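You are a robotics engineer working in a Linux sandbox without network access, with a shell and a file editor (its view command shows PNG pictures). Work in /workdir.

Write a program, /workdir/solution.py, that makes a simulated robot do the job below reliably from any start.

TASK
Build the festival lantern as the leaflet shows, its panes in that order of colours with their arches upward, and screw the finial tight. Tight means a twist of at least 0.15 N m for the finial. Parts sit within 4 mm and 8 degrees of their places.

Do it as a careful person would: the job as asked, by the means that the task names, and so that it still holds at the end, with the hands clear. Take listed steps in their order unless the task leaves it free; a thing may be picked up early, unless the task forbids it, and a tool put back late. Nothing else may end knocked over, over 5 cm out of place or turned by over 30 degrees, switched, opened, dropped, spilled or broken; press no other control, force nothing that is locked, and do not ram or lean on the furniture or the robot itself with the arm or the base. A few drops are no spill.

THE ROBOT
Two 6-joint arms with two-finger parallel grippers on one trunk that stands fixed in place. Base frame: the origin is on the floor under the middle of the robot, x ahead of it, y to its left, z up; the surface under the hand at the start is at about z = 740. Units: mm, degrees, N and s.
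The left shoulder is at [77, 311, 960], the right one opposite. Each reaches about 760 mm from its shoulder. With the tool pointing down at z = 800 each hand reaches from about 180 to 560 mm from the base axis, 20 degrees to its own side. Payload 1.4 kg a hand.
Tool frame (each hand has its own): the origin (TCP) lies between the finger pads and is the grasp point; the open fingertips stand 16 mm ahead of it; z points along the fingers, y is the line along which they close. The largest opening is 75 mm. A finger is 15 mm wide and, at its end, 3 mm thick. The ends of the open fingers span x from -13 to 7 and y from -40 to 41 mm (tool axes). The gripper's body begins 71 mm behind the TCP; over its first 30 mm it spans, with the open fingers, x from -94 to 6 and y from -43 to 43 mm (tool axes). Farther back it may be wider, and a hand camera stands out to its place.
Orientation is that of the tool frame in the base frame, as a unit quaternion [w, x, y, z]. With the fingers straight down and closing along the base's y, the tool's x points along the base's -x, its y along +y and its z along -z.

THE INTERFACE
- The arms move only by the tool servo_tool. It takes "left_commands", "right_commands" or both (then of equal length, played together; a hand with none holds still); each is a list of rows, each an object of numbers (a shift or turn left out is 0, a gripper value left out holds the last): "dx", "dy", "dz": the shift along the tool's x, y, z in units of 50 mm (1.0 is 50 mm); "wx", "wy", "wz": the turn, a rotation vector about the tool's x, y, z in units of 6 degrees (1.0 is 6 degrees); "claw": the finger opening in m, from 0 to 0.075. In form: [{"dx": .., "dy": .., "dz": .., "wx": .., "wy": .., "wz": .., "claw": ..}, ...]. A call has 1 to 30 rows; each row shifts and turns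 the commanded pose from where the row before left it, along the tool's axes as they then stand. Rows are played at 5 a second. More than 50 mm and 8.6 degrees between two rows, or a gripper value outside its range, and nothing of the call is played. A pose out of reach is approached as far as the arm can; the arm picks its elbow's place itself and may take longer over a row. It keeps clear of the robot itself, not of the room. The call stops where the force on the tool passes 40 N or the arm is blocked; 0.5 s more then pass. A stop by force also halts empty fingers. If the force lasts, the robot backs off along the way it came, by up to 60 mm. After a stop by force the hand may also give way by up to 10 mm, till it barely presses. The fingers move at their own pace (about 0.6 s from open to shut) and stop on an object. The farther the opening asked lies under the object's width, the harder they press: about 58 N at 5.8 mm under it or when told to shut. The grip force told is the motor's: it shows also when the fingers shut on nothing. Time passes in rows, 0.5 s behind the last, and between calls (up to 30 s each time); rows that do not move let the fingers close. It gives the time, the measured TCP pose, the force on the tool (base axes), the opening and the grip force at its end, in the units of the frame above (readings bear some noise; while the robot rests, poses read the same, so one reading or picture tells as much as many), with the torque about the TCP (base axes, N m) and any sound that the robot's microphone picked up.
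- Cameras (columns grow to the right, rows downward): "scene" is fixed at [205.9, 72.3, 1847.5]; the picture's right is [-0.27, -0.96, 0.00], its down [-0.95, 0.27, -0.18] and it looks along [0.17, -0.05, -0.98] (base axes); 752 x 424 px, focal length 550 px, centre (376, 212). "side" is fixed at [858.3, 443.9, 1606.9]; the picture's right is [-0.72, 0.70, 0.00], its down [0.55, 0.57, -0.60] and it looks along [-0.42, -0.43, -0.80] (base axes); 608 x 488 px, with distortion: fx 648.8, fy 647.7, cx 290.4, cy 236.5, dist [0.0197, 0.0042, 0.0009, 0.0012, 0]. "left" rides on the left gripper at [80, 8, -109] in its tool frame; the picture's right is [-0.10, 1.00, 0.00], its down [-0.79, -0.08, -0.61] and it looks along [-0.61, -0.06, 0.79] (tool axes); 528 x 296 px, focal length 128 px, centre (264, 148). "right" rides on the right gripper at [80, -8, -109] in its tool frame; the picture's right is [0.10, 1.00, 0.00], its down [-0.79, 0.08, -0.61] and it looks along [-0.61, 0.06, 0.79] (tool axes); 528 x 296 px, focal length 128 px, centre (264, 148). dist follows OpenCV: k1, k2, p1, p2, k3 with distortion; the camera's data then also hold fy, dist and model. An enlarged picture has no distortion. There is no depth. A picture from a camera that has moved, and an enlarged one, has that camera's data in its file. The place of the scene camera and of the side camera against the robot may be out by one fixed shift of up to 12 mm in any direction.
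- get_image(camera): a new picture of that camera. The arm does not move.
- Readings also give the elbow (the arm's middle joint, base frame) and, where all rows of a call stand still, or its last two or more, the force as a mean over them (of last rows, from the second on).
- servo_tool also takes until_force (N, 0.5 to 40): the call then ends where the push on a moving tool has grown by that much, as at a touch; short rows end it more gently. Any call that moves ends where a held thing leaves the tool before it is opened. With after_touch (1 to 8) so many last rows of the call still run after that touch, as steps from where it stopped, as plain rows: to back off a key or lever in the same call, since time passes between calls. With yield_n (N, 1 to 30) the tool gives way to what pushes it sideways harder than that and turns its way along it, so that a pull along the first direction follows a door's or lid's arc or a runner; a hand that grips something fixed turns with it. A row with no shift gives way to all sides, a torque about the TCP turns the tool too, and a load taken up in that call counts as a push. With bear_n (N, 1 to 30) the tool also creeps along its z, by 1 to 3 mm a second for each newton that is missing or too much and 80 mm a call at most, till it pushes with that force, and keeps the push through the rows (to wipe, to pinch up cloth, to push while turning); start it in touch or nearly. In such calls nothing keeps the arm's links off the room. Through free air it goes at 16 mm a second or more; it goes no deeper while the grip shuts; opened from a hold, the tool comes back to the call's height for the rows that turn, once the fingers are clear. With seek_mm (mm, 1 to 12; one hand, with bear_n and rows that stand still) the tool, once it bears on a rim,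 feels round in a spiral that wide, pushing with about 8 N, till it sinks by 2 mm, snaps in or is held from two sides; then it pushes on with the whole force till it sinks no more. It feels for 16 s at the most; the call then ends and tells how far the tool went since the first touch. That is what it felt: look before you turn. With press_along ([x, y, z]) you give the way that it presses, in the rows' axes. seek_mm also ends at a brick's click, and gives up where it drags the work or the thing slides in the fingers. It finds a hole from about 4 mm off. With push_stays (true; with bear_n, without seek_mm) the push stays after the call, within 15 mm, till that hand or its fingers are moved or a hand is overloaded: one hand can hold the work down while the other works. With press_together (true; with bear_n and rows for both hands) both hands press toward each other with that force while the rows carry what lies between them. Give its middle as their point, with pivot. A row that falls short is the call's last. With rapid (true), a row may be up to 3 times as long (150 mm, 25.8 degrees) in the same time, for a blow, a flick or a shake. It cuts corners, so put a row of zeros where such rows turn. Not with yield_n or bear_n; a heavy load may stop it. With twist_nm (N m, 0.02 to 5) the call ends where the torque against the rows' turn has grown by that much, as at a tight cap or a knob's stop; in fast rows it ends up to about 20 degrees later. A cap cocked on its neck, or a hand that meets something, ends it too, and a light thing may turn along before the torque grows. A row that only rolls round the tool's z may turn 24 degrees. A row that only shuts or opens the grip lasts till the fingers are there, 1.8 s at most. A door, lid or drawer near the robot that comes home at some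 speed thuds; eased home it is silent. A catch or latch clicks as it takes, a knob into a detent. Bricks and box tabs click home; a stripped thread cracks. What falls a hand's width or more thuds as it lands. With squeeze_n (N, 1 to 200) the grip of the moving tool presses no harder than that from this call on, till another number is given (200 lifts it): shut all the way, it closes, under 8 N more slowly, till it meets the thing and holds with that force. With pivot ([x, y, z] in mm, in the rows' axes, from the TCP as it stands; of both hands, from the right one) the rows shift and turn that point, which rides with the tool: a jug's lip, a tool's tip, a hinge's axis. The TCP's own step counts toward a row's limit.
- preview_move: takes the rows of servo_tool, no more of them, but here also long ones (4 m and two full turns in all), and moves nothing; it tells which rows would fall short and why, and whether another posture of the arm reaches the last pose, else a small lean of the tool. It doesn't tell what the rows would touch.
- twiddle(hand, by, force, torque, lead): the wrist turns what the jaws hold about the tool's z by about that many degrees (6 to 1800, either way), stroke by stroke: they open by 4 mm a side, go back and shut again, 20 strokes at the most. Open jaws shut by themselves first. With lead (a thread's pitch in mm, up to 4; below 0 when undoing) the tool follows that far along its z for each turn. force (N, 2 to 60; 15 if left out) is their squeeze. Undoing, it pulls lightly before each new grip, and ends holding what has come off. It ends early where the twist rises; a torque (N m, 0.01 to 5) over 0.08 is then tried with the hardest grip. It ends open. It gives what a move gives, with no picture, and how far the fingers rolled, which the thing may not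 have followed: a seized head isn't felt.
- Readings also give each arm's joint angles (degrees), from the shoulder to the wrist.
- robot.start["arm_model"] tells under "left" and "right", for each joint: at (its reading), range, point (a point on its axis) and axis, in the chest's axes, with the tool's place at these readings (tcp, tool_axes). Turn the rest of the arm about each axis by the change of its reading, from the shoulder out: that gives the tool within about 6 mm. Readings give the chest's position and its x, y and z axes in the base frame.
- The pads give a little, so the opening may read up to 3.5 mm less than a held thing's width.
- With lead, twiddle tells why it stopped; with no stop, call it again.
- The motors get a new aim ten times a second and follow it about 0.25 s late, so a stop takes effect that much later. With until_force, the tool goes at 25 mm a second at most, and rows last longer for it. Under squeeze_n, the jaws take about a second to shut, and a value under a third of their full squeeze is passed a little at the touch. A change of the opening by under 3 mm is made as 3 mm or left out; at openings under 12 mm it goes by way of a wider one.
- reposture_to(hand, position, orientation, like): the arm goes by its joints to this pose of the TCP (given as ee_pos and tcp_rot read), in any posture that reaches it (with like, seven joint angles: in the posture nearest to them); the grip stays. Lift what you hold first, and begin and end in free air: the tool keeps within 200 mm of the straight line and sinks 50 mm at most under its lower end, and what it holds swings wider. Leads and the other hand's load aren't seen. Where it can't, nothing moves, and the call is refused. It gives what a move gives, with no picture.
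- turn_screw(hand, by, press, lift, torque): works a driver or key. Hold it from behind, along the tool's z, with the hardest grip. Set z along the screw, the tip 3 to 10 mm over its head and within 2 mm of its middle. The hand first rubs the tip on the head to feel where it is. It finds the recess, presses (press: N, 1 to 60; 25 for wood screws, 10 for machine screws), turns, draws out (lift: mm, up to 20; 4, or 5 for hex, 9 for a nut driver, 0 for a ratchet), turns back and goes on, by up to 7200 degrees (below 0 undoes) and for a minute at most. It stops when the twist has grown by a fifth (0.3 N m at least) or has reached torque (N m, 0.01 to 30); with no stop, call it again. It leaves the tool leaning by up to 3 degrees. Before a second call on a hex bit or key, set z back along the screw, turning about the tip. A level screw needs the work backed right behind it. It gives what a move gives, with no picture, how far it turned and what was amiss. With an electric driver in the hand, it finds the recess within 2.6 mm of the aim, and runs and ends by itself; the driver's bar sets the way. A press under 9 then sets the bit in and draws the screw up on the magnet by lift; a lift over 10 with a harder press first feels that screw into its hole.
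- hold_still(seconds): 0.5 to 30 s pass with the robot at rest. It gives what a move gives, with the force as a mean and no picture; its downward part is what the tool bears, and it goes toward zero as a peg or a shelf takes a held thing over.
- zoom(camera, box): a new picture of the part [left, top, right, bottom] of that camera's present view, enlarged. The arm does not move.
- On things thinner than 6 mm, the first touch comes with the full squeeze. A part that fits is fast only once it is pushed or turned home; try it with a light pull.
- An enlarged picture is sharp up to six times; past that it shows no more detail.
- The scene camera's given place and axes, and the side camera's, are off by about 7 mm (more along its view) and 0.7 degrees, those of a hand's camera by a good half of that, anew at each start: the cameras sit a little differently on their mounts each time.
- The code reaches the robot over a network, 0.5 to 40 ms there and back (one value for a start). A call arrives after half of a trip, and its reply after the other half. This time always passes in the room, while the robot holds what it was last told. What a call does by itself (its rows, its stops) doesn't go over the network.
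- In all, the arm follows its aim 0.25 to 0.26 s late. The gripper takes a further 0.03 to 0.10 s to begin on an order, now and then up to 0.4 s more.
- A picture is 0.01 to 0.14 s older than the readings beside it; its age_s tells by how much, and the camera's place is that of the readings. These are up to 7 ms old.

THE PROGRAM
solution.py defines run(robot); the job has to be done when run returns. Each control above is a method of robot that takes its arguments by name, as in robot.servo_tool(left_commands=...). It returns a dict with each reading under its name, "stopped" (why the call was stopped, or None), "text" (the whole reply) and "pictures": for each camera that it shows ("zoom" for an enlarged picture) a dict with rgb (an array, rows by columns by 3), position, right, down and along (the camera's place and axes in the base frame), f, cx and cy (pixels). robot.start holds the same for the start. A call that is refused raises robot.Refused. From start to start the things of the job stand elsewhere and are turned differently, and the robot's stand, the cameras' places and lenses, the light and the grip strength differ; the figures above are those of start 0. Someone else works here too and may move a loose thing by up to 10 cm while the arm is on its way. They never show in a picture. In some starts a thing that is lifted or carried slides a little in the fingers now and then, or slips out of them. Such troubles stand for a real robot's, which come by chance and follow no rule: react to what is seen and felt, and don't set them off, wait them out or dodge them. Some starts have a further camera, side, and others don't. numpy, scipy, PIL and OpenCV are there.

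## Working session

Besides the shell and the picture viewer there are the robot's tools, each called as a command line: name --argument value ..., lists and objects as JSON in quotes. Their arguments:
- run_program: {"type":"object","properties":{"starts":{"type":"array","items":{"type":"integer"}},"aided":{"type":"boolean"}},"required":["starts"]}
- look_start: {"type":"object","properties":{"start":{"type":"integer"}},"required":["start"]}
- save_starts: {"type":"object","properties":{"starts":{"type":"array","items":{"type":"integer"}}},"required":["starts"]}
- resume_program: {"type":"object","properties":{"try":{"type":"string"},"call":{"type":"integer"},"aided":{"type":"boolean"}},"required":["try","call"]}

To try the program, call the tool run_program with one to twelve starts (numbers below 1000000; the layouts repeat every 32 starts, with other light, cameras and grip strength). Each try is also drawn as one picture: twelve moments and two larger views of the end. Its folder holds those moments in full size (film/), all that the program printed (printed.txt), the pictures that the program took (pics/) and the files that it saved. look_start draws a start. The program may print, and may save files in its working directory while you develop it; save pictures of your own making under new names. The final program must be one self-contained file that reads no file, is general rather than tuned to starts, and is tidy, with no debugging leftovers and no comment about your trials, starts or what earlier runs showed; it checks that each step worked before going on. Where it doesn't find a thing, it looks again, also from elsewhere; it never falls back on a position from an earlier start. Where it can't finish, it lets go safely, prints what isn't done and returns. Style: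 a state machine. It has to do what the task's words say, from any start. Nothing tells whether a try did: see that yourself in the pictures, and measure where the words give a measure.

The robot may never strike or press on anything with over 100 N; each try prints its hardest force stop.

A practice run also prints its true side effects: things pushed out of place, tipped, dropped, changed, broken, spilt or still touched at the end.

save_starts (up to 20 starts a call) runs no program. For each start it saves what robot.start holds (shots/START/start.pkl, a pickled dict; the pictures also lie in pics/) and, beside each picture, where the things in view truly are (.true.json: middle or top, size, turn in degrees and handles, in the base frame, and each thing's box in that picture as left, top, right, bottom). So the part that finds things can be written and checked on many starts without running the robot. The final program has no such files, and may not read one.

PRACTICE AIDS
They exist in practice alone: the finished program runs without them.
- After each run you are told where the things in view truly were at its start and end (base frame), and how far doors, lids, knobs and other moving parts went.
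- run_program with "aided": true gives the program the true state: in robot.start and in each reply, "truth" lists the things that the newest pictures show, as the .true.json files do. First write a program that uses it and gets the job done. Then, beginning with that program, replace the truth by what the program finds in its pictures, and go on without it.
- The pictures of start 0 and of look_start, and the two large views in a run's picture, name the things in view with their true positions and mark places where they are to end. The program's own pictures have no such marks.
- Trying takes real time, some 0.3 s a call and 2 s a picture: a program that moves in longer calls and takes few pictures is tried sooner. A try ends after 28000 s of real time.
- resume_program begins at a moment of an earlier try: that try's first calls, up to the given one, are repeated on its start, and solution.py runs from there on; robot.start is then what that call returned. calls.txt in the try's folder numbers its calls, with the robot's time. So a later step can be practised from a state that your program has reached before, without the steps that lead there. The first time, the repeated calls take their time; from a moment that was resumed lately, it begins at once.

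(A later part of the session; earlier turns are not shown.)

```bash
cd /workdir && cat src/a_head.py src/b_geom.py src/c_solids.py src/d_vision.py
```

```text
"""Builds the festival lantern: holder, candle, pillars, panes, roof ring, dome, bead, finial.

Every part has a small solid model. The models are matched to the edges in the pictures, which
tells where the hands, the board and the parts truly are. A planner picks hand, grip and way for
each part, and a state machine fetches, fits and checks the parts in the leaflet's order.

Lengths are in mm and angles in degrees, unless a name says otherwise. Poses are 4 x 4 matrices.
The world frame is the board's: its origin is on the mat under the middle of the lantern.
"""
import dataclasses
import enum
import functools
import itertools
import math

import cv2
import numpy as np
from scipy.spatial import ConvexHull
from scipy.spatial.transform import Rotation


# ---------------------------------------------------------------------------- poses

UP = np.array([0.0, 0.0, 1.0])


def unit(v):
    v = np.asarray(v, float)
    return v / (np.linalg.norm(v, axis=-1, keepdims=True) + 1e-12)


def norm(v):
    return float(np.linalg.norm(v))


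def turn(vector):
    """Rotation matrix of a rotation vector in degrees."""
    return cv2.Rodrigues(np.radians(np.asarray(vector, float)))[0]


def turn_vector(matrix):
    return np.degrees(Rotation.from_matrix(matrix).as_rotvec())


def squared(matrix):
    """The rotation matrix nearest to a rounded one."""
    u, _, v = np.linalg.svd(np.asarray(matrix, float))
    return u @ v


def pose(place=(0, 0, 0), rotation=None):
    result = np.eye(4)
    result[:3, 3] = place
    if rotation is not None:
        result[:3, :3] = rotation
    return result


def spun(degrees, place=(0, 0, 0)):
    return pose(place, turn([0, 0, degrees]))


def inverse(T):
    return pose(-T[:3, :3].T @ T[:3, 3], T[:3, :3].T)


def carry(T, points):
    return np.asarray(points, float) @ T[:3, :3].T + T[:3, 3]


def shifted(T, by):
    return pose(T[:3, 3] + by, T[:3, :3])


def from_step(step):
    return pose(step[:3], turn(step[3:]))


def to_step(T):
    return np.r_[T[:3, 3], turn_vector(T[:3, :3])]


def between(A, B, share):
    swing = turn_vector(A[:3, :3].T @ B[:3, :3])
    return pose(A[:3, 3] + share * (B[:3, 3] - A[:3, 3]), A[:3, :3] @ turn(share * swing))


def apart(A, B):
    """Distance and angle between two poses."""
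    step = to_step(inverse(A) @ B)
    return norm(step[:3]), norm(step[3:])


def angle_between(a, b):
    return math.degrees(math.atan2(norm(np.cross(a, b)), float(np.dot(a, b))))


def swing_onto(a, b):
    """The shortest rotation that takes direction a to direction b."""
    axis = np.cross(a, b)
    if norm(axis) < 1e-9:
        axis = np.cross(a, [0.3, 0.5, 0.8])
    return turn(unit(axis) * angle_between(a, b))


def heading(v):
    return math.degrees(math.atan2(v[1], v[0]))


def polar(radius, degrees, z=0.0):
    return np.array([radius * math.cos(math.radians(degrees)), radius * math.sin(math.radians(degrees)), z])


def wrap(degrees, period=360.0):
    return (degrees + period / 2) % period - period / 2


# ---------------------------------------------------------------------------- solids

def spread(counts, first=0.5):
    """For so many samples on each of several curves: each sample's curve and its share of the way along it."""
    i = np.repeat(np.arange(len(counts)), counts)
    return i, (np.arange(len(i)) - (np.cumsum(counts) - counts)[i] + first) / counts[i]


def rings(circles, spacing):
    """Points round level circles, each given as (x, y, z, radius)."""
    i, share = spread(np.ceil(2 * math.pi * circles[:, 3] / spacing + 0.1).astype(int))
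    return circles[i, :3] + circles[i, 3:] * np.c_[np.cos(2 * math.pi * share), np.sin(2 * math.pi * share), 0 * share]


class Lathe:
    """A solid of revolution about z. Each row of the profile is (radius, z, material up to the next row)."""

    def __init__(self, profile, at=(0, 0, 0)):
        self.at = np.array(at, float)
        self.r = np.array([row[0] for row in profile], float)
        self.z = np.array([row[1] for row in profile], float)
        for i in range(1, len(self.z)):
            if abs(self.z[i] - self.z[i - 1]) < 1e-3:
                self.z[i] = self.z[i - 1] + 1e-3
        self.material = np.array([MATERIAL[row[2]] for row in profile[:-1]])
        self.slope = np.diff(self.r) / np.diff(self.z)
        self.middle = self.at + [0, 0, (self.z.min() + self.z.max()) / 2]
        self.reach = math.hypot(self.r.max(), np.ptp(self.z) / 2)
        rims = self.r > 0.2
        self.circles = np.c_[self.at + np.outer(self.z[rims], UP), self.r[rims]]

    def lines(self, eye):
        """The outlines of the side faces as seen from eye."""
        eye = eye - self.at
        far = math.hypot(eye[0], eye[1]) + 1e-9
        cosine = (self.r[:-1] + self.slope * (eye[2] - self.z[:-1])) / far
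        i = np.flatnonzero(np.abs(cosine) < 1)
        half = np.arccos(cosine[i])
        around = math.atan2(eye[1], eye[0]) + np.r_[half, -half]
        i = np.r_[i, i]
        ends = [np.c_[self.r[k] * np.cos(around), self.r[k] * np.sin(around), self.z[k]] for k in (i, i + 1)]
        return np.stack(ends, 1) + self.at

    def skin(self, spacing):
        """Points all over the surface."""
        i, share = spread(np.ceil(np.hypot(np.diff(self.r), np.diff(self.z)) / spacing).astype(int), 0.0)
        r, z = (np.r_[each[i] + share * np.diff(each)[i], each[-1]] for each in (self.r, self.z))
        return rings(np.c_[self.at + np.outer(z, UP), r], spacing)

    def hit(self, eye, rays):
        """Distance and material of the first face that each ray meets."""
        eye = eye - self.at
        start = -rays @ eye
        o = eye + start[:, None] * rays
        dz, oz = rays[:, 2:], o[:, 2:]
        radius = self.r[:-1] + self.slope * (oz - self.z[:-1])
        a = (rays[:, :2] ** 2).sum(1)[:, None] - (self.slope * dz) ** 2
        b = (o[:, :2] * rays[:, :2]).sum(1)[:, None] - radius * self.slope * dz
        c = (o[:, :2] ** 2).sum(1)[:, None] - radius ** 2
        with np.errstate(invalid='ignore', divide='ignore'):
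            root = np.sqrt(b * b - a * c)
            t = np.stack([(-b - root) / a, (-b + root) / a])
            share = (oz + t * dz - self.z[:-1]) / np.diff(self.z)
            t = t + start[:, None]
            t = np.where((share >= 0) & (share <= 1) & (t > 0), t, np.inf).min(0)
        return t.min(1), self.material[t.argmin(1)]


class Hull:
    """A convex solid, with round holes (x, y, radius) right through it along z."""

    def __init__(self, points, material, faces=(), holes=()):
        """faces lists (direction, material) for faces that differ from the rest."""
        points = np.array(points, float)
        hull = ConvexHull(points)
        _, first, face = np.unique(np.round(hull.equations, 4) + 0.0, axis=0, return_index=True, return_inverse=True)
        self.planes = hull.equations[first]
        self.corners, self.triangles = points[hull.vertices], points[hull.simplices]
        self.material = np.full(len(first), MATERIAL[material])
        for direction, name in faces:
            self.material[self.planes[:, :3] @ unit(direction) > 0.99] = MATERIAL[name]
        pairs = {tuple(sorted(np.delete(corners, k)))
                 for i, corners in enumerate(hull.simplices) for k in range(3)
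                 if face[i] != face[hull.neighbors[i, k]]}
        self.edges = points[np.array(sorted(pairs))]
        self.middle = (points.min(0) + points.max(0)) / 2
        self.reach = np.linalg.norm(points - self.middle, axis=1).max()
        self.holes = holes
        self.circles = np.array([[x, y, z, r] for x, y, r in holes
                                 for z in (points[:, 2].min(), points[:, 2].max())]).reshape(-1, 4)

    def lines(self, eye):
        return self.edges

    def skin(self, spacing):
        """Points along all edges, and fewer over the faces."""
        def along(starts, ends, step):
            i, share = spread(np.ceil(np.linalg.norm(ends - starts, axis=1) / step + 1e-6).astype(int), 0.0)
            return i, starts[i] + share[:, None] * (ends - starts)[i]

        i, feet = along(self.triangles[:, 0], self.triangles[:, 1], 2 * spacing)
        faces = along(feet, self.triangles[i, 2], 2 * spacing)[1]
        faces = faces[np.unique(np.round(faces / (2 * spacing)), axis=0, return_index=True)[1]]
        for x, y, r in self.holes:
            faces = faces[np.hypot(faces[:, 0] - x, faces[:, 1] - y) > r]
        return np.r_[self.corners, along(self.edges[:, 0], self.edges[:, 1], spacing)[1], faces, rings(self.circles, spacing)]

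    def hit(self, eye, rays):
        towards = rays @ self.planes[:, :3].T
        with np.errstate(invalid='ignore', divide='ignore'):
            t = -(self.planes[:, :3] @ eye + self.planes[:, 3]) / towards
        entries = np.where(towards < 0, t, -np.inf)
        enter, leave = entries.max(1), np.where(towards > 0, t, np.inf).min(1)
        material = self.material[entries.argmax(1)]
        for x, y, r in self.holes:
            o = eye[:2] - [x, y]
            a, b = (rays[:, :2] ** 2).sum(1) + 1e-12, rays[:, :2] @ o
            root = np.sqrt(np.maximum(b * b - a * (o @ o - r * r), 0))
            inside = (enter > (-b - root) / a) & (enter < (-b + root) / a)
            enter = np.where(inside, (-b + root) / a, enter)
            material = np.where(inside, MATERIAL['bore' if r < 10 else 'wood side'], material)
        return np.where((enter < leave) & (enter > 0), enter, np.inf), material


def box(low, high):
    return np.array(list(itertools.product(*zip(low, high))), float)


def hexagon(apothem, z):
    return [polar(apothem / math.cos(math.pi / 6), 30 + 60 * k, z) for k in range(6)]


class Body:
    """Something with a pose, given in its parent's frame, and with solids that show in pictures."""

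    def __init__(self, name, solids=(), T=None, parent=None):
        self.name, self.solids, self.parent = name, list(solids), parent
        self.T = np.eye(4) if T is None else T

    @property
    def world(self):
        return self.T if self.parent is None else self.parent.world @ self.T

    def rides_on(self, other):
        return self is other or (self.parent is not None and self.parent.rides_on(other))

    def attach(self, parent):
        world = self.world
        self.parent = parent
        self.T = world if parent is None else inverse(parent.world) @ world


# ---------------------------------------------------------------------------- matching models to pictures

class View:
    """A picture, and the body that stands for its camera (x right, y down, z along the view)."""

    def __init__(self, picture, camera, balance):
        self.rgb, self.camera, self.balance = picture['rgb'], camera, balance
        self.f, self.centre = float(picture['f']), np.array([picture['cx'], picture['cy']], float) - 0.5
        self.size = np.array(self.rgb.shape[1::-1])
        self.smooth = cv2.GaussianBlur(self.rgb.astype(np.float32), (0, 0), 0.6)

    def project(self, points):
        local = carry(inverse(self.camera.world), points)
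        return self.centre + self.f * local[..., :2] / np.maximum(local[..., 2:], 1e-3)

    def rays(self, pixels):
        flat = (np.asarray(pixels, float) - self.centre) / self.f
        return unit(np.concatenate([flat, np.ones_like(flat[..., :1])], -1)) @ self.camera.world[:3, :3].T

    def on_level(self, pixels, z):
        """The points at height z that show at these pixels."""
        eye, rays = self.camera.world[:3, 3], self.rays(pixels)
        return eye + rays * ((z - eye[2]) / np.minimum(rays[..., 2:], -1e-6))

    def inside(self, pixels, border=0.0):
        return ((pixels >= border) & (pixels <= self.size - 1 - border)).all(-1)

    def sample(self, pixels):
        pixels = pixels.astype(np.float32)
        return cv2.remap(self.smooth, pixels[..., 0], pixels[..., 1], cv2.INTER_LINEAR, borderMode=cv2.BORDER_REPLICATE)

    def colour(self, pixels):
        return colour_of(self.sample(pixels)) - self.balance

    def cast(self, bodies, pixels):
        """Distance, material and body number of what the models show at these pixels."""
        eye, rays = self.camera.world[:3, 3], self.rays(pixels)
        depth, material, owner = np.full(len(rays), np.inf), np.zeros(len(rays), int), np.full(len(rays), -1)
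        for number, body in enumerate(bodies):
            T = body.world
            local_eye, local_rays = (eye - T[:3, 3]) @ T[:3, :3], rays @ T[:3, :3]
            for solid in body.solids:
                to_middle = solid.middle - local_eye
                beyond = to_middle @ to_middle - solid.reach ** 2
                i = np.flatnonzero(local_rays @ to_middle > (math.sqrt(beyond) if beyond > 0 else -np.inf))
                if len(i):
                    t, face = solid.hit(local_eye, local_rays[i])
                    nearer = t < depth[i]
                    i = i[nearer]
                    depth[i], material[i], owner[i] = t[nearer], face[nearer], number
        return depth, material, owner

    def outline(self, body, spacing):
        """Points along all edges of a body, about spacing pixels apart, and their directions, in its own frame."""
        eye = carry(inverse(body.world), self.camera.world[:3, 3])
        lines = np.concatenate([solid.lines(eye) for solid in body.solids])
        a, along = lines[:, 0] - eye, unit(lines[:, 1] - lines[:, 0])
        start = (a * along).sum(1)
        far = np.linalg.norm(a - start[:, None] * along, axis=1) + 1e-6
        first = np.arctan2(start, far)
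        sweep = np.arctan2(start + np.linalg.norm(lines[:, 1] - lines[:, 0], axis=1), far) - first
        i, share = spread(np.round(sweep * self.f / spacing).astype(int))
        points = [lines[i, 0] + along[i] * (far[i] * np.tan(first[i] + share * sweep[i]) - start[i])[:, None]]
        directions = [along[i]]
        circles = np.concatenate([solid.circles for solid in body.solids])
        size = circles[:, 3] * self.f / np.linalg.norm(circles[:, :3] - eye, axis=1)
        i, share = spread(np.minimum(np.round(2 * math.pi * size / spacing), 200).astype(int))
        cosine, sine = np.cos(2 * math.pi * share), np.sin(2 * math.pi * share)
        points.append(circles[i, :3] + circles[i, 3:] * np.c_[cosine, sine, 0 * sine])
        directions.append(np.c_[-sine, cosine, 0 * sine])
        return np.concatenate(points), np.concatenate(directions)


class Edges:
    """The places where a body's model shows a change of material in a view, and where the picture shows it."""

    REACH = 8

    def __init__(self, view, body, scene, search, spacing):
        self.view, self.body = view, body
        local, directions = view.outline(body, spacing)
        T, eye = body.world, view.camera.world[:3, 3]
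        points = carry(T, local)
        pixels = view.project(points)
        i = np.flatnonzero(view.inside(pixels, 3))
        along = unit(view.project(points[i] + 0.01 * directions[i] @ T[:3, :3].T) - pixels[i])
        normal = along[:, ::-1] * [1, -1]
        depth, sides, _ = view.cast(scene, np.r_[pixels[i] - 0.004 * normal, pixels[i] + 0.004 * normal])
        depth, sides = depth.reshape(2, -1), sides.reshape(2, -1)
        keep = (np.abs(depth.min(0) - np.linalg.norm(points[i] - eye, axis=1)) < 1.2) & DISTINCT[sides[0], sides[1]]
        i, normal, sides = i[keep], normal[keep], sides[:, keep]
        step = max(0.75, search / self.REACH)
        clear = view.cast(scene, np.r_[pixels[i] - 2.6 * step * normal, pixels[i] + 2.6 * step * normal])[1]
        keep = ~DISTINCT[clear.reshape(2, -1), sides].any(0)
        self.index, self.normal, self.sides = i[keep], normal[keep], sides[:, keep]
        self.local, self.found, self.weight = local[self.index], pixels[self.index], np.zeros(len(self.index))
        if len(self.index):
            self.search(step, search)

    def search(self, step, search):
        """Finds the step from the one material to the other across each edge, then its steepest place."""
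        half = 3
        offsets = np.arange(-self.REACH - half, self.REACH + half + 1) * step
        colour = self.view.colour(self.found[:, None] + offsets[:, None] * self.normal[:, None])
        votes = vote(colour, self.sides[1][:, None], self.sides[0][:, None])
        count = len(offsets) - 2 * half
        score = sum(votes[:, half + k:half + k + count] - votes[:, half - k:half - k + count] for k in (1, 2, 3)) / 6
        offsets = offsets[half:-half]
        best = (score - 0.25 * (offsets / search) ** 2).argmax(1)
        self.weight = np.clip((score[np.arange(len(best)), best] - 0.25) / 0.4, 0, 1)
        fine = offsets[best, None] + np.linspace(-3, 3, 13) * step
        rgb = self.view.sample(self.found[:, None] + fine[..., None] * self.normal[:, None])
        change = unit(rgb[:, -3:].mean(1) - rgb[:, :3].mean(1))
        slope = np.maximum(np.einsum('nkc,nc->nk', np.diff(rgb, axis=1), change), 0) ** 2 + 1e-9
        offset = (slope * (fine[:, 1:] + fine[:, :-1]) / 2).sum(1) / slope.sum(1)
        self.found = self.found + offset[:, None] * self.normal

    def misses(self):
        """How far, in pixels, the picture's edges lie from the model's."""
        return ((self.found - self.view.project(carry(self.body.world, self.local))) * self.normal).sum(1)

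    def jacobian(self, free):
        """How the model's edges move for steps of the free bodies, each in its own frame."""
        C, points = self.view.camera.world, carry(self.body.world, self.local)
        seen = carry(inverse(C), points)
        pull = np.c_[self.normal, -(self.normal * seen[:, :2]).sum(1) / seen[:, 2]] * self.view.f / seen[:, 2:]
        pull = pull @ C[:3, :3].T
        columns = []
        for body in free:
            sign, T = self.body.rides_on(body) - self.view.camera.rides_on(body), body.world
            lever = np.cross(points - T[:3, 3], pull) * math.pi / 180
            columns.append(sign * np.c_[pull @ T[:3, :3], lever @ T[:3, :3]])
        return np.concatenate(columns, 1)


class Match:
    """Moves some bodies till the models' edges lie on the pictures' edges.

    free maps each body that may move to how far it may be off: six deviations in its own frame, or a covariance.
    """

    EDGE_NOISE = 1.0

    def __init__(self, views, scene, free, searches, use=None, spacing=5.0):
        self.free = list(free)
        self.start = [body.T.copy() for body in self.free]
        self.prior = np.zeros((6 * len(free), 6 * len(free)))
        for k, doubt in enumerate(free.values()):
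            doubt = np.asarray(doubt, float)
            self.prior[6 * k:6 * k + 6, 6 * k:6 * k + 6] = np.linalg.inv(np.diag(doubt ** 2) if doubt.ndim == 1 else doubt)
        self.covariance = np.linalg.inv(self.prior)
        for search in searches:
            self.edges = [Edges(view, body, scene, search, spacing) for view in views for body in use or scene
                          if body.solids and any(body.rides_on(f) != view.camera.rides_on(f) for f in free)]
            self.edges = [edges for edges in self.edges if len(edges.index)]
            for tolerance in (0.5, 0.3, 0.2, 0.2):
                self.improve(max(0.7, tolerance * search), max(1.0, search / 4))

    def improve(self, tolerance, coarseness):
        drift = np.concatenate([to_step(inverse(start) @ body.T) for start, body in zip(self.start, self.free)])
        normal, pull = self.prior.copy(), -self.prior @ drift
        for edges in self.edges:
            misses, jacobian = edges.misses(), edges.jacobian(self.free)
            weight = edges.weight / (1 + (misses / tolerance) ** 2) ** 2 / (self.EDGE_NOISE * coarseness) ** 2
            normal += jacobian.T @ (jacobian * weight[:, None])
            pull += jacobian.T @ (weight * misses)
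        self.covariance = np.linalg.inv(normal)
        for body, step in zip(self.free, (self.covariance @ pull).reshape(-1, 6)):
            body.T = body.T @ from_step(step)

    def doubt(self, body):
        k = 6 * self.free.index(body)
        return self.covariance[k:k + 6, k:k + 6]

    def support(self, body=None, within=1.5):
        """How many edge points (of a body, or of all) the pictures bear out, and what share of them that is."""
        chosen = [edges for edges in self.edges if body is None or edges.body is body]
        good = sum(float((edges.weight * (np.abs(edges.misses()) < within)).sum()) for edges in chosen)
        return good, good / max(1, sum(len(edges.index) for edges in chosen))
```

```bash
cd /workdir && cat src/e_kit.py src/f_linkage.py src/g_find.py
```

```text
# ---------------------------------------------------------------------------- the kit and the hands

TABLE_Z, TABLE_EDGE = -9.0, -230.0
MAT_LOW, MAT_HIGH = np.array([-200.0, -410.0]), np.array([120.0, 410.0])
FLOOR_Z, RIM_Z = 16.0, 28.0     # the top of the lantern's base, and of its sockets and rails
SOCKET_RADIUS = 66.0
SLOT_RADIUS = SOCKET_RADIUS * math.cos(math.pi / 6)
PILLAR_STANDS = [pose((x, y, 0)) for x in (-100, -25, 50) for y in (145, 200)]
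PANE_STANDS = [pose((x, y, 0)) for x in (-100, -25, 50) for y in (272, 352)]
PANE_COLOURS = ('green', 'blue', 'pink')    # as on the leaflet: from the back round to the left, twice


def rail(T, profile, material, faces=()):
    """A bar along y beside a pane's foot, with this profile of (x, z)."""
    return Hull(carry(T, [(x, y, z) for x, z in profile for y in (-22.6, 22.6)]), material, faces)


def fixtures():
    """The table, the board, the lantern's base and the stands."""
    tops = [(UP, 'wood')] + [(polar(1, angle, 0.85), 'wood') for angle in range(0, 360, 60)]
    base = [Hull(hexagon(76.2, 0) + hexagon(76.2, 14.1) + hexagon(74.6, FLOOR_Z), 'wood side', tops),
            Lathe([(26.4, FLOOR_Z, 'brass side'), (26.4, 20.4, 'brass'), (23.8, 20.4, 'brass side'), (23.8, FLOOR_Z, '')])]
    for angle in range(0, 360, 60):
        base.append(Lathe([(8.5, FLOOR_Z, 'brass side'), (8.5, RIM_Z, 'brass'), (5.8, RIM_Z, 'brass'),
                           (4.8, RIM_Z - 1, 'brass side'), (4.8, FLOOR_Z, '')], polar(SOCKET_RADIUS, angle + 30)))
        for side in (0, 180):
            T = spun(angle + side, polar(SLOT_RADIUS, angle))
            profile = [(2.25, FLOOR_Z), (5.65, FLOOR_Z), (5.65, RIM_Z), (3.65, RIM_Z), (2.25, RIM_Z - 1.4)]
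            base.append(rail(T, profile, 'brass side', [(UP, 'brass'), (T[:3, :3] @ [-1, 0, 1], 'brass')]))
    stands = [Lathe([(9.45, 0, 'stand'), (9.45, 11.8, 'stand'), (5, 11.8, 'stand'), (5, 0, '')], T[:3, 3])
              for T in PILLAR_STANDS]
    stands += [rail(T @ spun(side), [(2.4, 0), (5.3, 0), (5.3, 11), (2.4, 11)], 'stand')
               for T in PANE_STANDS for side in (0, 180)]
    return [Body('table', [Hull(box((TABLE_EDGE, -750, -40), (600, 480, TABLE_Z)), 'table')]),
            Body('board', [Hull(box((*MAT_LOW, TABLE_Z), (*MAT_HIGH, 0)), 'board', [(UP, 'mat')])]),
            Body('base', base), Body('stands', stands)]


def pane_solids(colour):
    arch = [(18, 15.5), (18, 60), (15, 69), (0, 79.5)]
    window = [(x, side * y, z) for x in (-2.05, 2.05) for side in (-1, 1) for y, z in arch]
    return [Hull(box((-2, -23.5, 0), (2, 23.5, 86)), colour, [((1, 0, 0), 'frame'), ((-1, 0, 0), 'frame')]),
            Hull(window, colour)]


SOLIDS = {
    'holder': [Lathe([(0, 0, 'gilt'), (23, 0, 'gilt'), (23, 16, 'brass'), (19.7, 16, 'gilt'), (19.7, 3, 'brass'),
                      (0, 3, '')])],
    'candle': [Lathe([(0, 0, 'wax'), (19, 0, 'wax'), (19, 29.8, 'wax'), (18.1, 30.7, 'wax'), (1.5, 30.7, 'flame'),
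                      (4.5, 38.5, 'flame'), (3.6, 45, 'flame'), (0, 52, '')])],
    'pillar': [Lathe([(0, 0, 'gilt'), (3.4, 0, 'gilt'), (4.5, 2.5, 'gilt'), (4.5, 12, 'wood side'), (7.2, 12, 'wood side'),
                      (7.2, 14.5, 'frame'), (7.2, 19, 'wood side'), (7.2, 83, 'frame'), (7.2, 87.5, 'wood side'),
                      (7.2, 90, 'wood side'), (3.9, 90, 'gilt'), (3.9, 100, 'gilt'), (0.8, 106, 'gilt'), (0, 106, '')])],
    'ring': [Hull(hexagon(71, 0) + hexagon(71, 12), 'wood side', [(UP, 'wood'), (-UP, 'wood')],
                  [(0, 0, 45.8)] + [(*polar(SOCKET_RADIUS, 30 + 60 * k)[:2], 4.5) for k in range(6)])],
    'dome': [Lathe([(0, 0, 'gilt'), (44, 0, 'gilt'), (44, 7.2, 'gilt'), (52, 7.2, 'gilt'), (52, 10, 'gilt'), (47.6, 10, 'red')]
                   + [(47.6 * math.cos(a), 16 + 36.8 * math.sin(a), 'red') for a in np.linspace(0.02, 1.25, 8)]
                   + [(11.2, 51.9, 'gilt'), (11.2, 54.6, 'gilt'), (8.8, 54.6, 'gilt'), (8.8, 68, 'gilt'),
                      (2.9, 68, 'gilt'), (2.9, 88, 'gilt'), (1.5, 90, 'gilt'), (0, 90, '')])],
    'bead': [Lathe([(3.5, 1.2, 'bead'), (4.8, 0, 'bead'), (9.1, 0, 'bead'), (12.6, 3, 'bead'), (12.6, 11.3, 'bead'),
                    (9.1, 14.3, 'bead'), (4.8, 14.3, 'bead'), (3.5, 13.1, 'finger'), (3.5, 1.2, '')])],
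    'finial': [Lathe([(0, 12, 'bore'), (3.3, 12, 'bore'), (3.3, 0, 'gilt'), (12.75, 0, 'gilt'), (12.75, 13.2, 'gilt'),
                      (6, 18.9, 'gilt'), (0.9, 32.8, 'gilt'), (0, 32.8, '')])],
    **{colour: pane_solids(colour) for colour in PANE_COLOURS},
}

FINGER = ((16, -5, 6.7, 2.7), (-11.8, -26.1, 7.4, 7.1), (-44.5, -62, 7, 21.2), (-60, -94, 7, 27))  # z, x, x, thickness


@functools.cache
def hand_solids(gap):
    """The fingers at this opening, the gripper's body and the wrist, in the tool's frame."""
    solids = [Hull(box((-94, -45, -101), (7, 45, -60)), 'finger'), Hull(box((-80, -36, -200), (-10, 36, -101)), 'finger')]
    for side in (1, -1):
        rings = [[(x, side * (gap / 2 + y), z) for x in (low, high) for y in (0, thick)] for z, low, high, thick in FINGER]
        solids += [Hull(a + b, 'finger') for a, b in zip(rings, rings[1:])]
    return solids

# ---------------------------------------------------------------------------- an arm's joints

class Linkage:
    """The six moving joints of an arm, in the robot's base frame: turn, shoulder, elbow, and three at the wrist."""

    MOVING = [0, 1, 3, 4, 5, 6]

    def __init__(self, model, chest):
        self.rest = np.array(model['at'])[self.MOVING]
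        self.limits = np.array(model['range'])[self.MOVING]
        self.points = carry(chest, np.array(model['point'])[self.MOVING])
        self.axes = unit(np.array(model['axis'])[self.MOVING] @ chest[:3, :3].T)
        self.tool = chest @ pose(model['tcp'], squared(np.array(model['tool_axes']).T))
        foot, shoulder, elbow, wrist, hinge, roll = self.points
        self.sense = np.sign(self.axes[0, 2])
        self.root = np.array([foot[0], foot[1], shoulder[2]])
        self.offset = norm(shoulder - self.root)
        self.upper, self.fore = norm(elbow - shoulder), norm(wrist - elbow)
        self.kink = angle_between(wrist - elbow, UP) - self.rest[1] - self.rest[2]
        crossing = hinge + self.axes[4] * ((roll - hinge) @ self.axes[4])
        self.neck, self.crossing = norm(crossing - wrist), carry(inverse(self.tool), crossing)

    def chain(self, joints):
        """The tool's pose, and a point and the direction of each joint's axis."""
        T, points, axes = np.eye(4), [], []
        for point, axis, angle in zip(self.points, self.axes, joints - self.rest):
            points.append(carry(T, point))
            axes.append(T[:3, :3] @ axis)
            rotation = turn(axis * angle)
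            T = T @ pose(point - rotation @ point, rotation)
        return T @ self.tool, np.array(points), np.array(axes)

    def solve(self, T, clip=False):
        """The joint angles for a tool pose, or for a stack of them; out of reach they are NaN, or clipped."""
        x, z = T[..., :3, 0], T[..., :3, 2]
        wrist = T[..., :3, 3] + T[..., :3, :3] @ self.crossing - self.root
        azimuth = np.arctan2(wrist[..., 1], wrist[..., 0])
        cosine, sine = np.cos(azimuth), np.sin(azimuth)
        pitch = (np.arctan2(z[..., 0] * cosine + z[..., 1] * sine, z[..., 2]) + math.pi / 4) % (2 * math.pi) - math.pi / 4
        lean = np.arcsin(np.clip(z[..., 1] * cosine - z[..., 0] * sine, -1, 1))
        plain = np.stack([np.cos(pitch) * cosine, np.cos(pitch) * sine, -np.sin(pitch)], -1)
        roll = np.arctan2((x * np.cross(z, plain)).sum(-1), (x * plain).sum(-1))
        out = np.hypot(wrist[..., 0], wrist[..., 1]) - self.offset - self.neck * np.sin(pitch)
        up = wrist[..., 2] - self.neck * np.cos(pitch)
        stretch = (out ** 2 + up ** 2 - self.upper ** 2 - self.fore ** 2) / (2 * self.upper * self.fore)
        bend = np.where(clip | (np.abs(stretch) <= 1), np.arccos(np.clip(stretch, -1, 1)), np.nan)
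        shoulder = np.arctan2(out, up) - np.arctan2(self.fore * np.sin(bend), self.upper + self.fore * np.cos(bend))
        elbow = bend - math.radians(self.kink)
        return np.degrees(np.stack([self.sense * azimuth, shoulder, elbow, pitch - shoulder - elbow,
                                    math.pi / 2 - self.sense * lean, self.sense * roll], -1))

    def margin(self, joints):
        """How far the joints are from their limits, and the elbow from straight."""
        room = np.minimum(joints - self.limits[:, 0], self.limits[:, 1] - joints).min(-1)
        return np.nan_to_num(np.minimum(room, (joints[..., 2] + self.kink - 14) / 1.5), nan=-99)

# ---------------------------------------------------------------------------- finding things

UPRIGHT, UPSIDE_DOWN, LYING = np.eye(3), turn([180, 0, 0]), turn([0, 90, 0])
RESTS = {   # the ways each part can lie, with the headings that differ
    'holder': [(UPRIGHT, 1), (UPSIDE_DOWN, 1), (LYING, 12)], 'candle': [(UPRIGHT, 1), (LYING, 24)],
    'pillar': [(UPRIGHT, 1), (LYING, 48)], 'ring': [(UPRIGHT @ turn([0, 0, 10 * k]), 1) for k in range(6)],
    'dome': [(UPRIGHT, 1), (turn([0, 140, 0]), 24)], 'bead': [(UPRIGHT, 1), (LYING, 12)],
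    'finial': [(UPRIGHT, 1), (LYING, 24)], **{colour: [(UPRIGHT, 24), (LYING, 36)] for colour in PANE_COLOURS},
}


class Part(Body):
    """A loose part. Its origin is in the middle of its underside."""

    def __init__(self, name, T=None, steady=False):
        super().__init__(name, SOLIDS[name], T)
        self.steady = steady    # in a stand or in the lantern, so that it can serve as a landmark
        self.middle = self.solids[0].middle
        self.skin = np.concatenate([solid.skin(3.0) for solid in self.solids])
        self.radius = np.linalg.norm(self.skin - self.middle, axis=1).max()

    @property
    def centre(self):
        return carry(self.world, self.middle)

    def doubt(self, shift, tilt, spin=None):
        """A covariance of its pose, for shifts along the world's axes and turns about its own middle."""
        lever = np.eye(6)
        lever[:3, 3:] = np.cross(self.middle, np.eye(3)).T * math.pi / 180
        axes = np.kron(np.eye(2), self.world[:3, :3].T)
        spread = np.r_[np.broadcast_to(shift, 3), tilt, tilt, tilt if spin is None else spin]
        return lever @ axes @ np.diag(spread ** 2) @ axes.T @ lever.T

    def height_over_ground(self, T):
        points = carry(T, self.skin)
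        return float((points[:, 2] - ground(points)).min())

    def resting(self, place, rotation):
        """Its pose on the ground with its middle over this place, leaning on the mat's edge where it would."""
        beyond = np.r_[MAT_LOW - place[:2], place[:2] - MAT_HIGH]
        axis = [(0, -1, 0), (1, 0, 0), (0, 1, 0), (-1, 0, 0)][beyond.argmax()]
        poses = []
        for lean in (0, 5, 9, 14, 19, 25) if -3 < beyond.max() < self.radius else (0,):
            leaning = turn(np.multiply(axis, lean)) @ rotation
            T = pose(np.r_[place[:2], 0] - leaning @ self.middle, leaning)
            poses.append(shifted(T, -self.height_over_ground(T) * UP))
        return min(poses, key=lambda T: carry(T, self.middle)[2])


def ground(points):
    """The height of the table, the mat or the lantern's base under each point."""
    flat = np.asarray(points)[..., :2]
    on_base = (np.abs(flat @ np.array([polar(1, angle)[:2] for angle in (0, 60, 120)]).T) < 76).all(-1)
    return np.where(on_base, FLOOR_Z, np.where(((flat > MAT_LOW) & (flat < MAT_HIGH)).all(-1), 0.0, TABLE_Z))


def find_board(view, height):
    """The board's pose in the frame of the view's camera, from the outline of its blue mat at about this height."""
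    cell = 6.0
    x, y = np.mgrid[0:1000:cell, -900:900:cell]
    pixels = view.project(np.stack([x, y, np.full_like(x, height)], -1))
    blue = np.tanh(likelihood(view.colour(pixels), MATERIAL['mat']) - 1.0) * view.inside(pixels)
    best = (-np.inf, None)
    for yaw in range(-30, 31, 2):
        around = np.mgrid[-50:51, -90:91].transpose(1, 2, 0) * cell @ turn([0, 0, yaw])[:2, :2]
        beyond = np.maximum(MAT_LOW - around, around - MAT_HIGH).max(-1)
        shape = np.where(beyond < 0, 1.0, -1.0) * (np.abs(beyond) < 40)
        score = cv2.filter2D(blue.astype(np.float32), -1, shape.astype(np.float32), borderType=cv2.BORDER_CONSTANT)
        i = np.unravel_index(score.argmax(), score.shape)
        best = max(best, (score[i], spun(yaw, (x[i], y[i], height))), key=lambda pair: pair[0])
    return best[1]


def window(view, part, wider, cells):
    """A square grid of pixels round a part, and the size in mm of one of its cells at the part's distance."""
    far = max(carry(inverse(view.camera.world), part.centre)[2], 1.1 * part.radius)
    middle = view.project(part.centre)
    half = wider * part.radius * view.f / far * math.hypot(1, norm(middle - view.centre) / view.f)
    steps = np.linspace(-half, half, cells)
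    return middle + np.stack(np.meshgrid(steps, steps), -1), 2 * half / (cells - 1) * far / view.f


def evidence(view, part, others):
    """How much of a part's area in a view (in mm²) looks like it rather than like what lies behind; and that area."""
    pixels, cell = window(view, part, 1.15, 64)
    pixels = pixels[view.inside(pixels)]
    depth, material, _ = view.cast([part], pixels)
    pixels, material, depth = (each[np.isfinite(depth)] for each in (pixels, material, depth))
    behind_depth, behind, _ = view.cast(others, pixels)
    shows = (depth < behind_depth) & (material != behind)
    if not shows.any():
        return 0.0, 0.0
    votes = vote(view.colour(pixels[shows][None])[0], material[shows], behind[shows])
    return float(votes.sum()) * cell ** 2, int(shows.sum()) * cell ** 2


def likely_places(view, part, others, low, high, count):
    """Places between two corners where a view has the part's colours and the other models do not explain them."""
    cell = 3.0
    x, y = np.mgrid[low[0]:high[0]:cell, low[1]:high[1]:cell]
    points = np.stack([x, y, ground(np.stack([x, y], -1)) + 8.0], -1)
    pixels = view.project(points)
    shows = view.inside(pixels)
    if not shows.any():
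        return []
    behind, colour = view.cast(others, pixels[shows])[1], view.colour(pixels)[shows]
    materials = {int(material) for solid in part.solids for material in solid.material} - {MATERIAL['finger'], MATERIAL['bore']}
    gain = np.zeros(x.shape, np.float32)
    gain[shows] = np.max([vote(colour, material, behind) for material in materials], 0) * (behind != MATERIAL['other'])
    spot, around = (cv2.GaussianBlur(np.maximum(gain, 0), (0, 0), size * part.radius / cell) for size in (0.45, 1.3))
    gain = spot - around
    places = []
    while len(places) < count and gain.max() > 0.03:
        i = np.unravel_index(gain.argmax(), gain.shape)
        places.append((float(gain[i]), view, points[i]))
        gain[np.hypot(x - x[i], y - y[i]) < 1.3 * part.radius] = 0
    return places


def likely_poses(view, part, others, place):
    """For each way that a part can lie, the pose near a place that suits a view best; for two headings if they differ."""
    part.T = part.resting(place, UPRIGHT)
    part.T = shifted(part.T, view.on_level(view.project(place), part.centre[2]) - part.centre)
    place = part.centre
    pixels, _ = window(view, part, 2.0, 72)
    colour, (behind_depth, behind, _) = view.colour(pixels), view.cast(others, pixels.reshape(-1, 2))
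    shows = view.inside(pixels) & (behind_depth.reshape(72, 72) > norm(place - view.camera.world[:3, 3]) - 2 * part.radius)
    votes = {int(material): (vote(colour, material, behind.reshape(72, 72)) * shows).astype(np.float32)
             for solid in part.solids for material in solid.material}
    found = []
    for rest, headings in RESTS[part.name]:
        tried = []
        for k in range(headings):
            rotation = turn([0, 0, 360 * k / headings]) @ rest
            part.T = part.resting(place, rotation)
            depth, material, _ = view.cast([part], pixels[14:-14, 14:-14].reshape(-1, 2))
            material = np.where(np.isfinite(depth), material, -1).reshape(44, 44)
            score = sum(cv2.matchTemplate(votes[m], (material == m).astype(np.float32), cv2.TM_CCORR) for m in votes)
            row, column = np.unravel_index(score.argmax(), score.shape)
            moved = view.on_level(view.project(part.centre) + pixels[row, column] - pixels[14, 14], part.centre[2])
            tried.append((float(score.max()), part.resting(moved, rotation)))
        best = max(range(headings), key=lambda k: tried[k][0])
        found += [(tried[k][0], view, tried[k][1]) for k in {best, (best + headings // 2) % headings}]
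    return found


def settle(views, part, others, coarse):
    """Matches a resting part to the views. Gives how well they bear it out, as an area and as two shares."""
    for searches, shift, tilt in (([14, 9, 6], (6, 6, 2), 8), ([6, 4], (3, 3, 1.5), 8))[not coarse:]:
        match = Match(views, others + [part], {part: part.doubt(shift, tilt, 12)}, searches, [part], 3.0)
        sight = unit(part.centre - views[0].camera.world[:3, 3])
        part.T = shifted(part.T, sight * np.clip(part.height_over_ground(part.T) / max(-sight[2], 0.5), -8, 8))
    good, area = np.sum([evidence(view, part, others) for view in views], 0)
    return good, good / max(area, 1.0), match.support(within=2.0)[1]


def find_part(views, part, others, low, high):
    """Searches the views for a part that rests between two corners. Sets its pose and tells whether it was found."""
    before = part.T
    places = [place for view in views for place in likely_places(view, part, others, low, high, 4)]
    poses = [each for _, view, place in sorted(places, key=lambda each: -each[0])[:7]
             for each in likely_poses(view, part, others, place)]
    best = (0.0, None)
    for _, view, T in sorted(poses, key=lambda each: -each[0])[:10]:
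        part.T = T
        good, share, edges = settle([view], part, others, True)
        if share > 0.35 and edges > 0.4 and good > 0.25 * part.radius ** 2:
            usual = 0.7 if part.name == 'holder' and part.T[2, 2] < 0.8 else 1.0
            best = max(best, (good * edges * usual, part.T), key=lambda pair: pair[0])
    part.T = before if best[1] is None else best[1]
    return best[1] is not None
```

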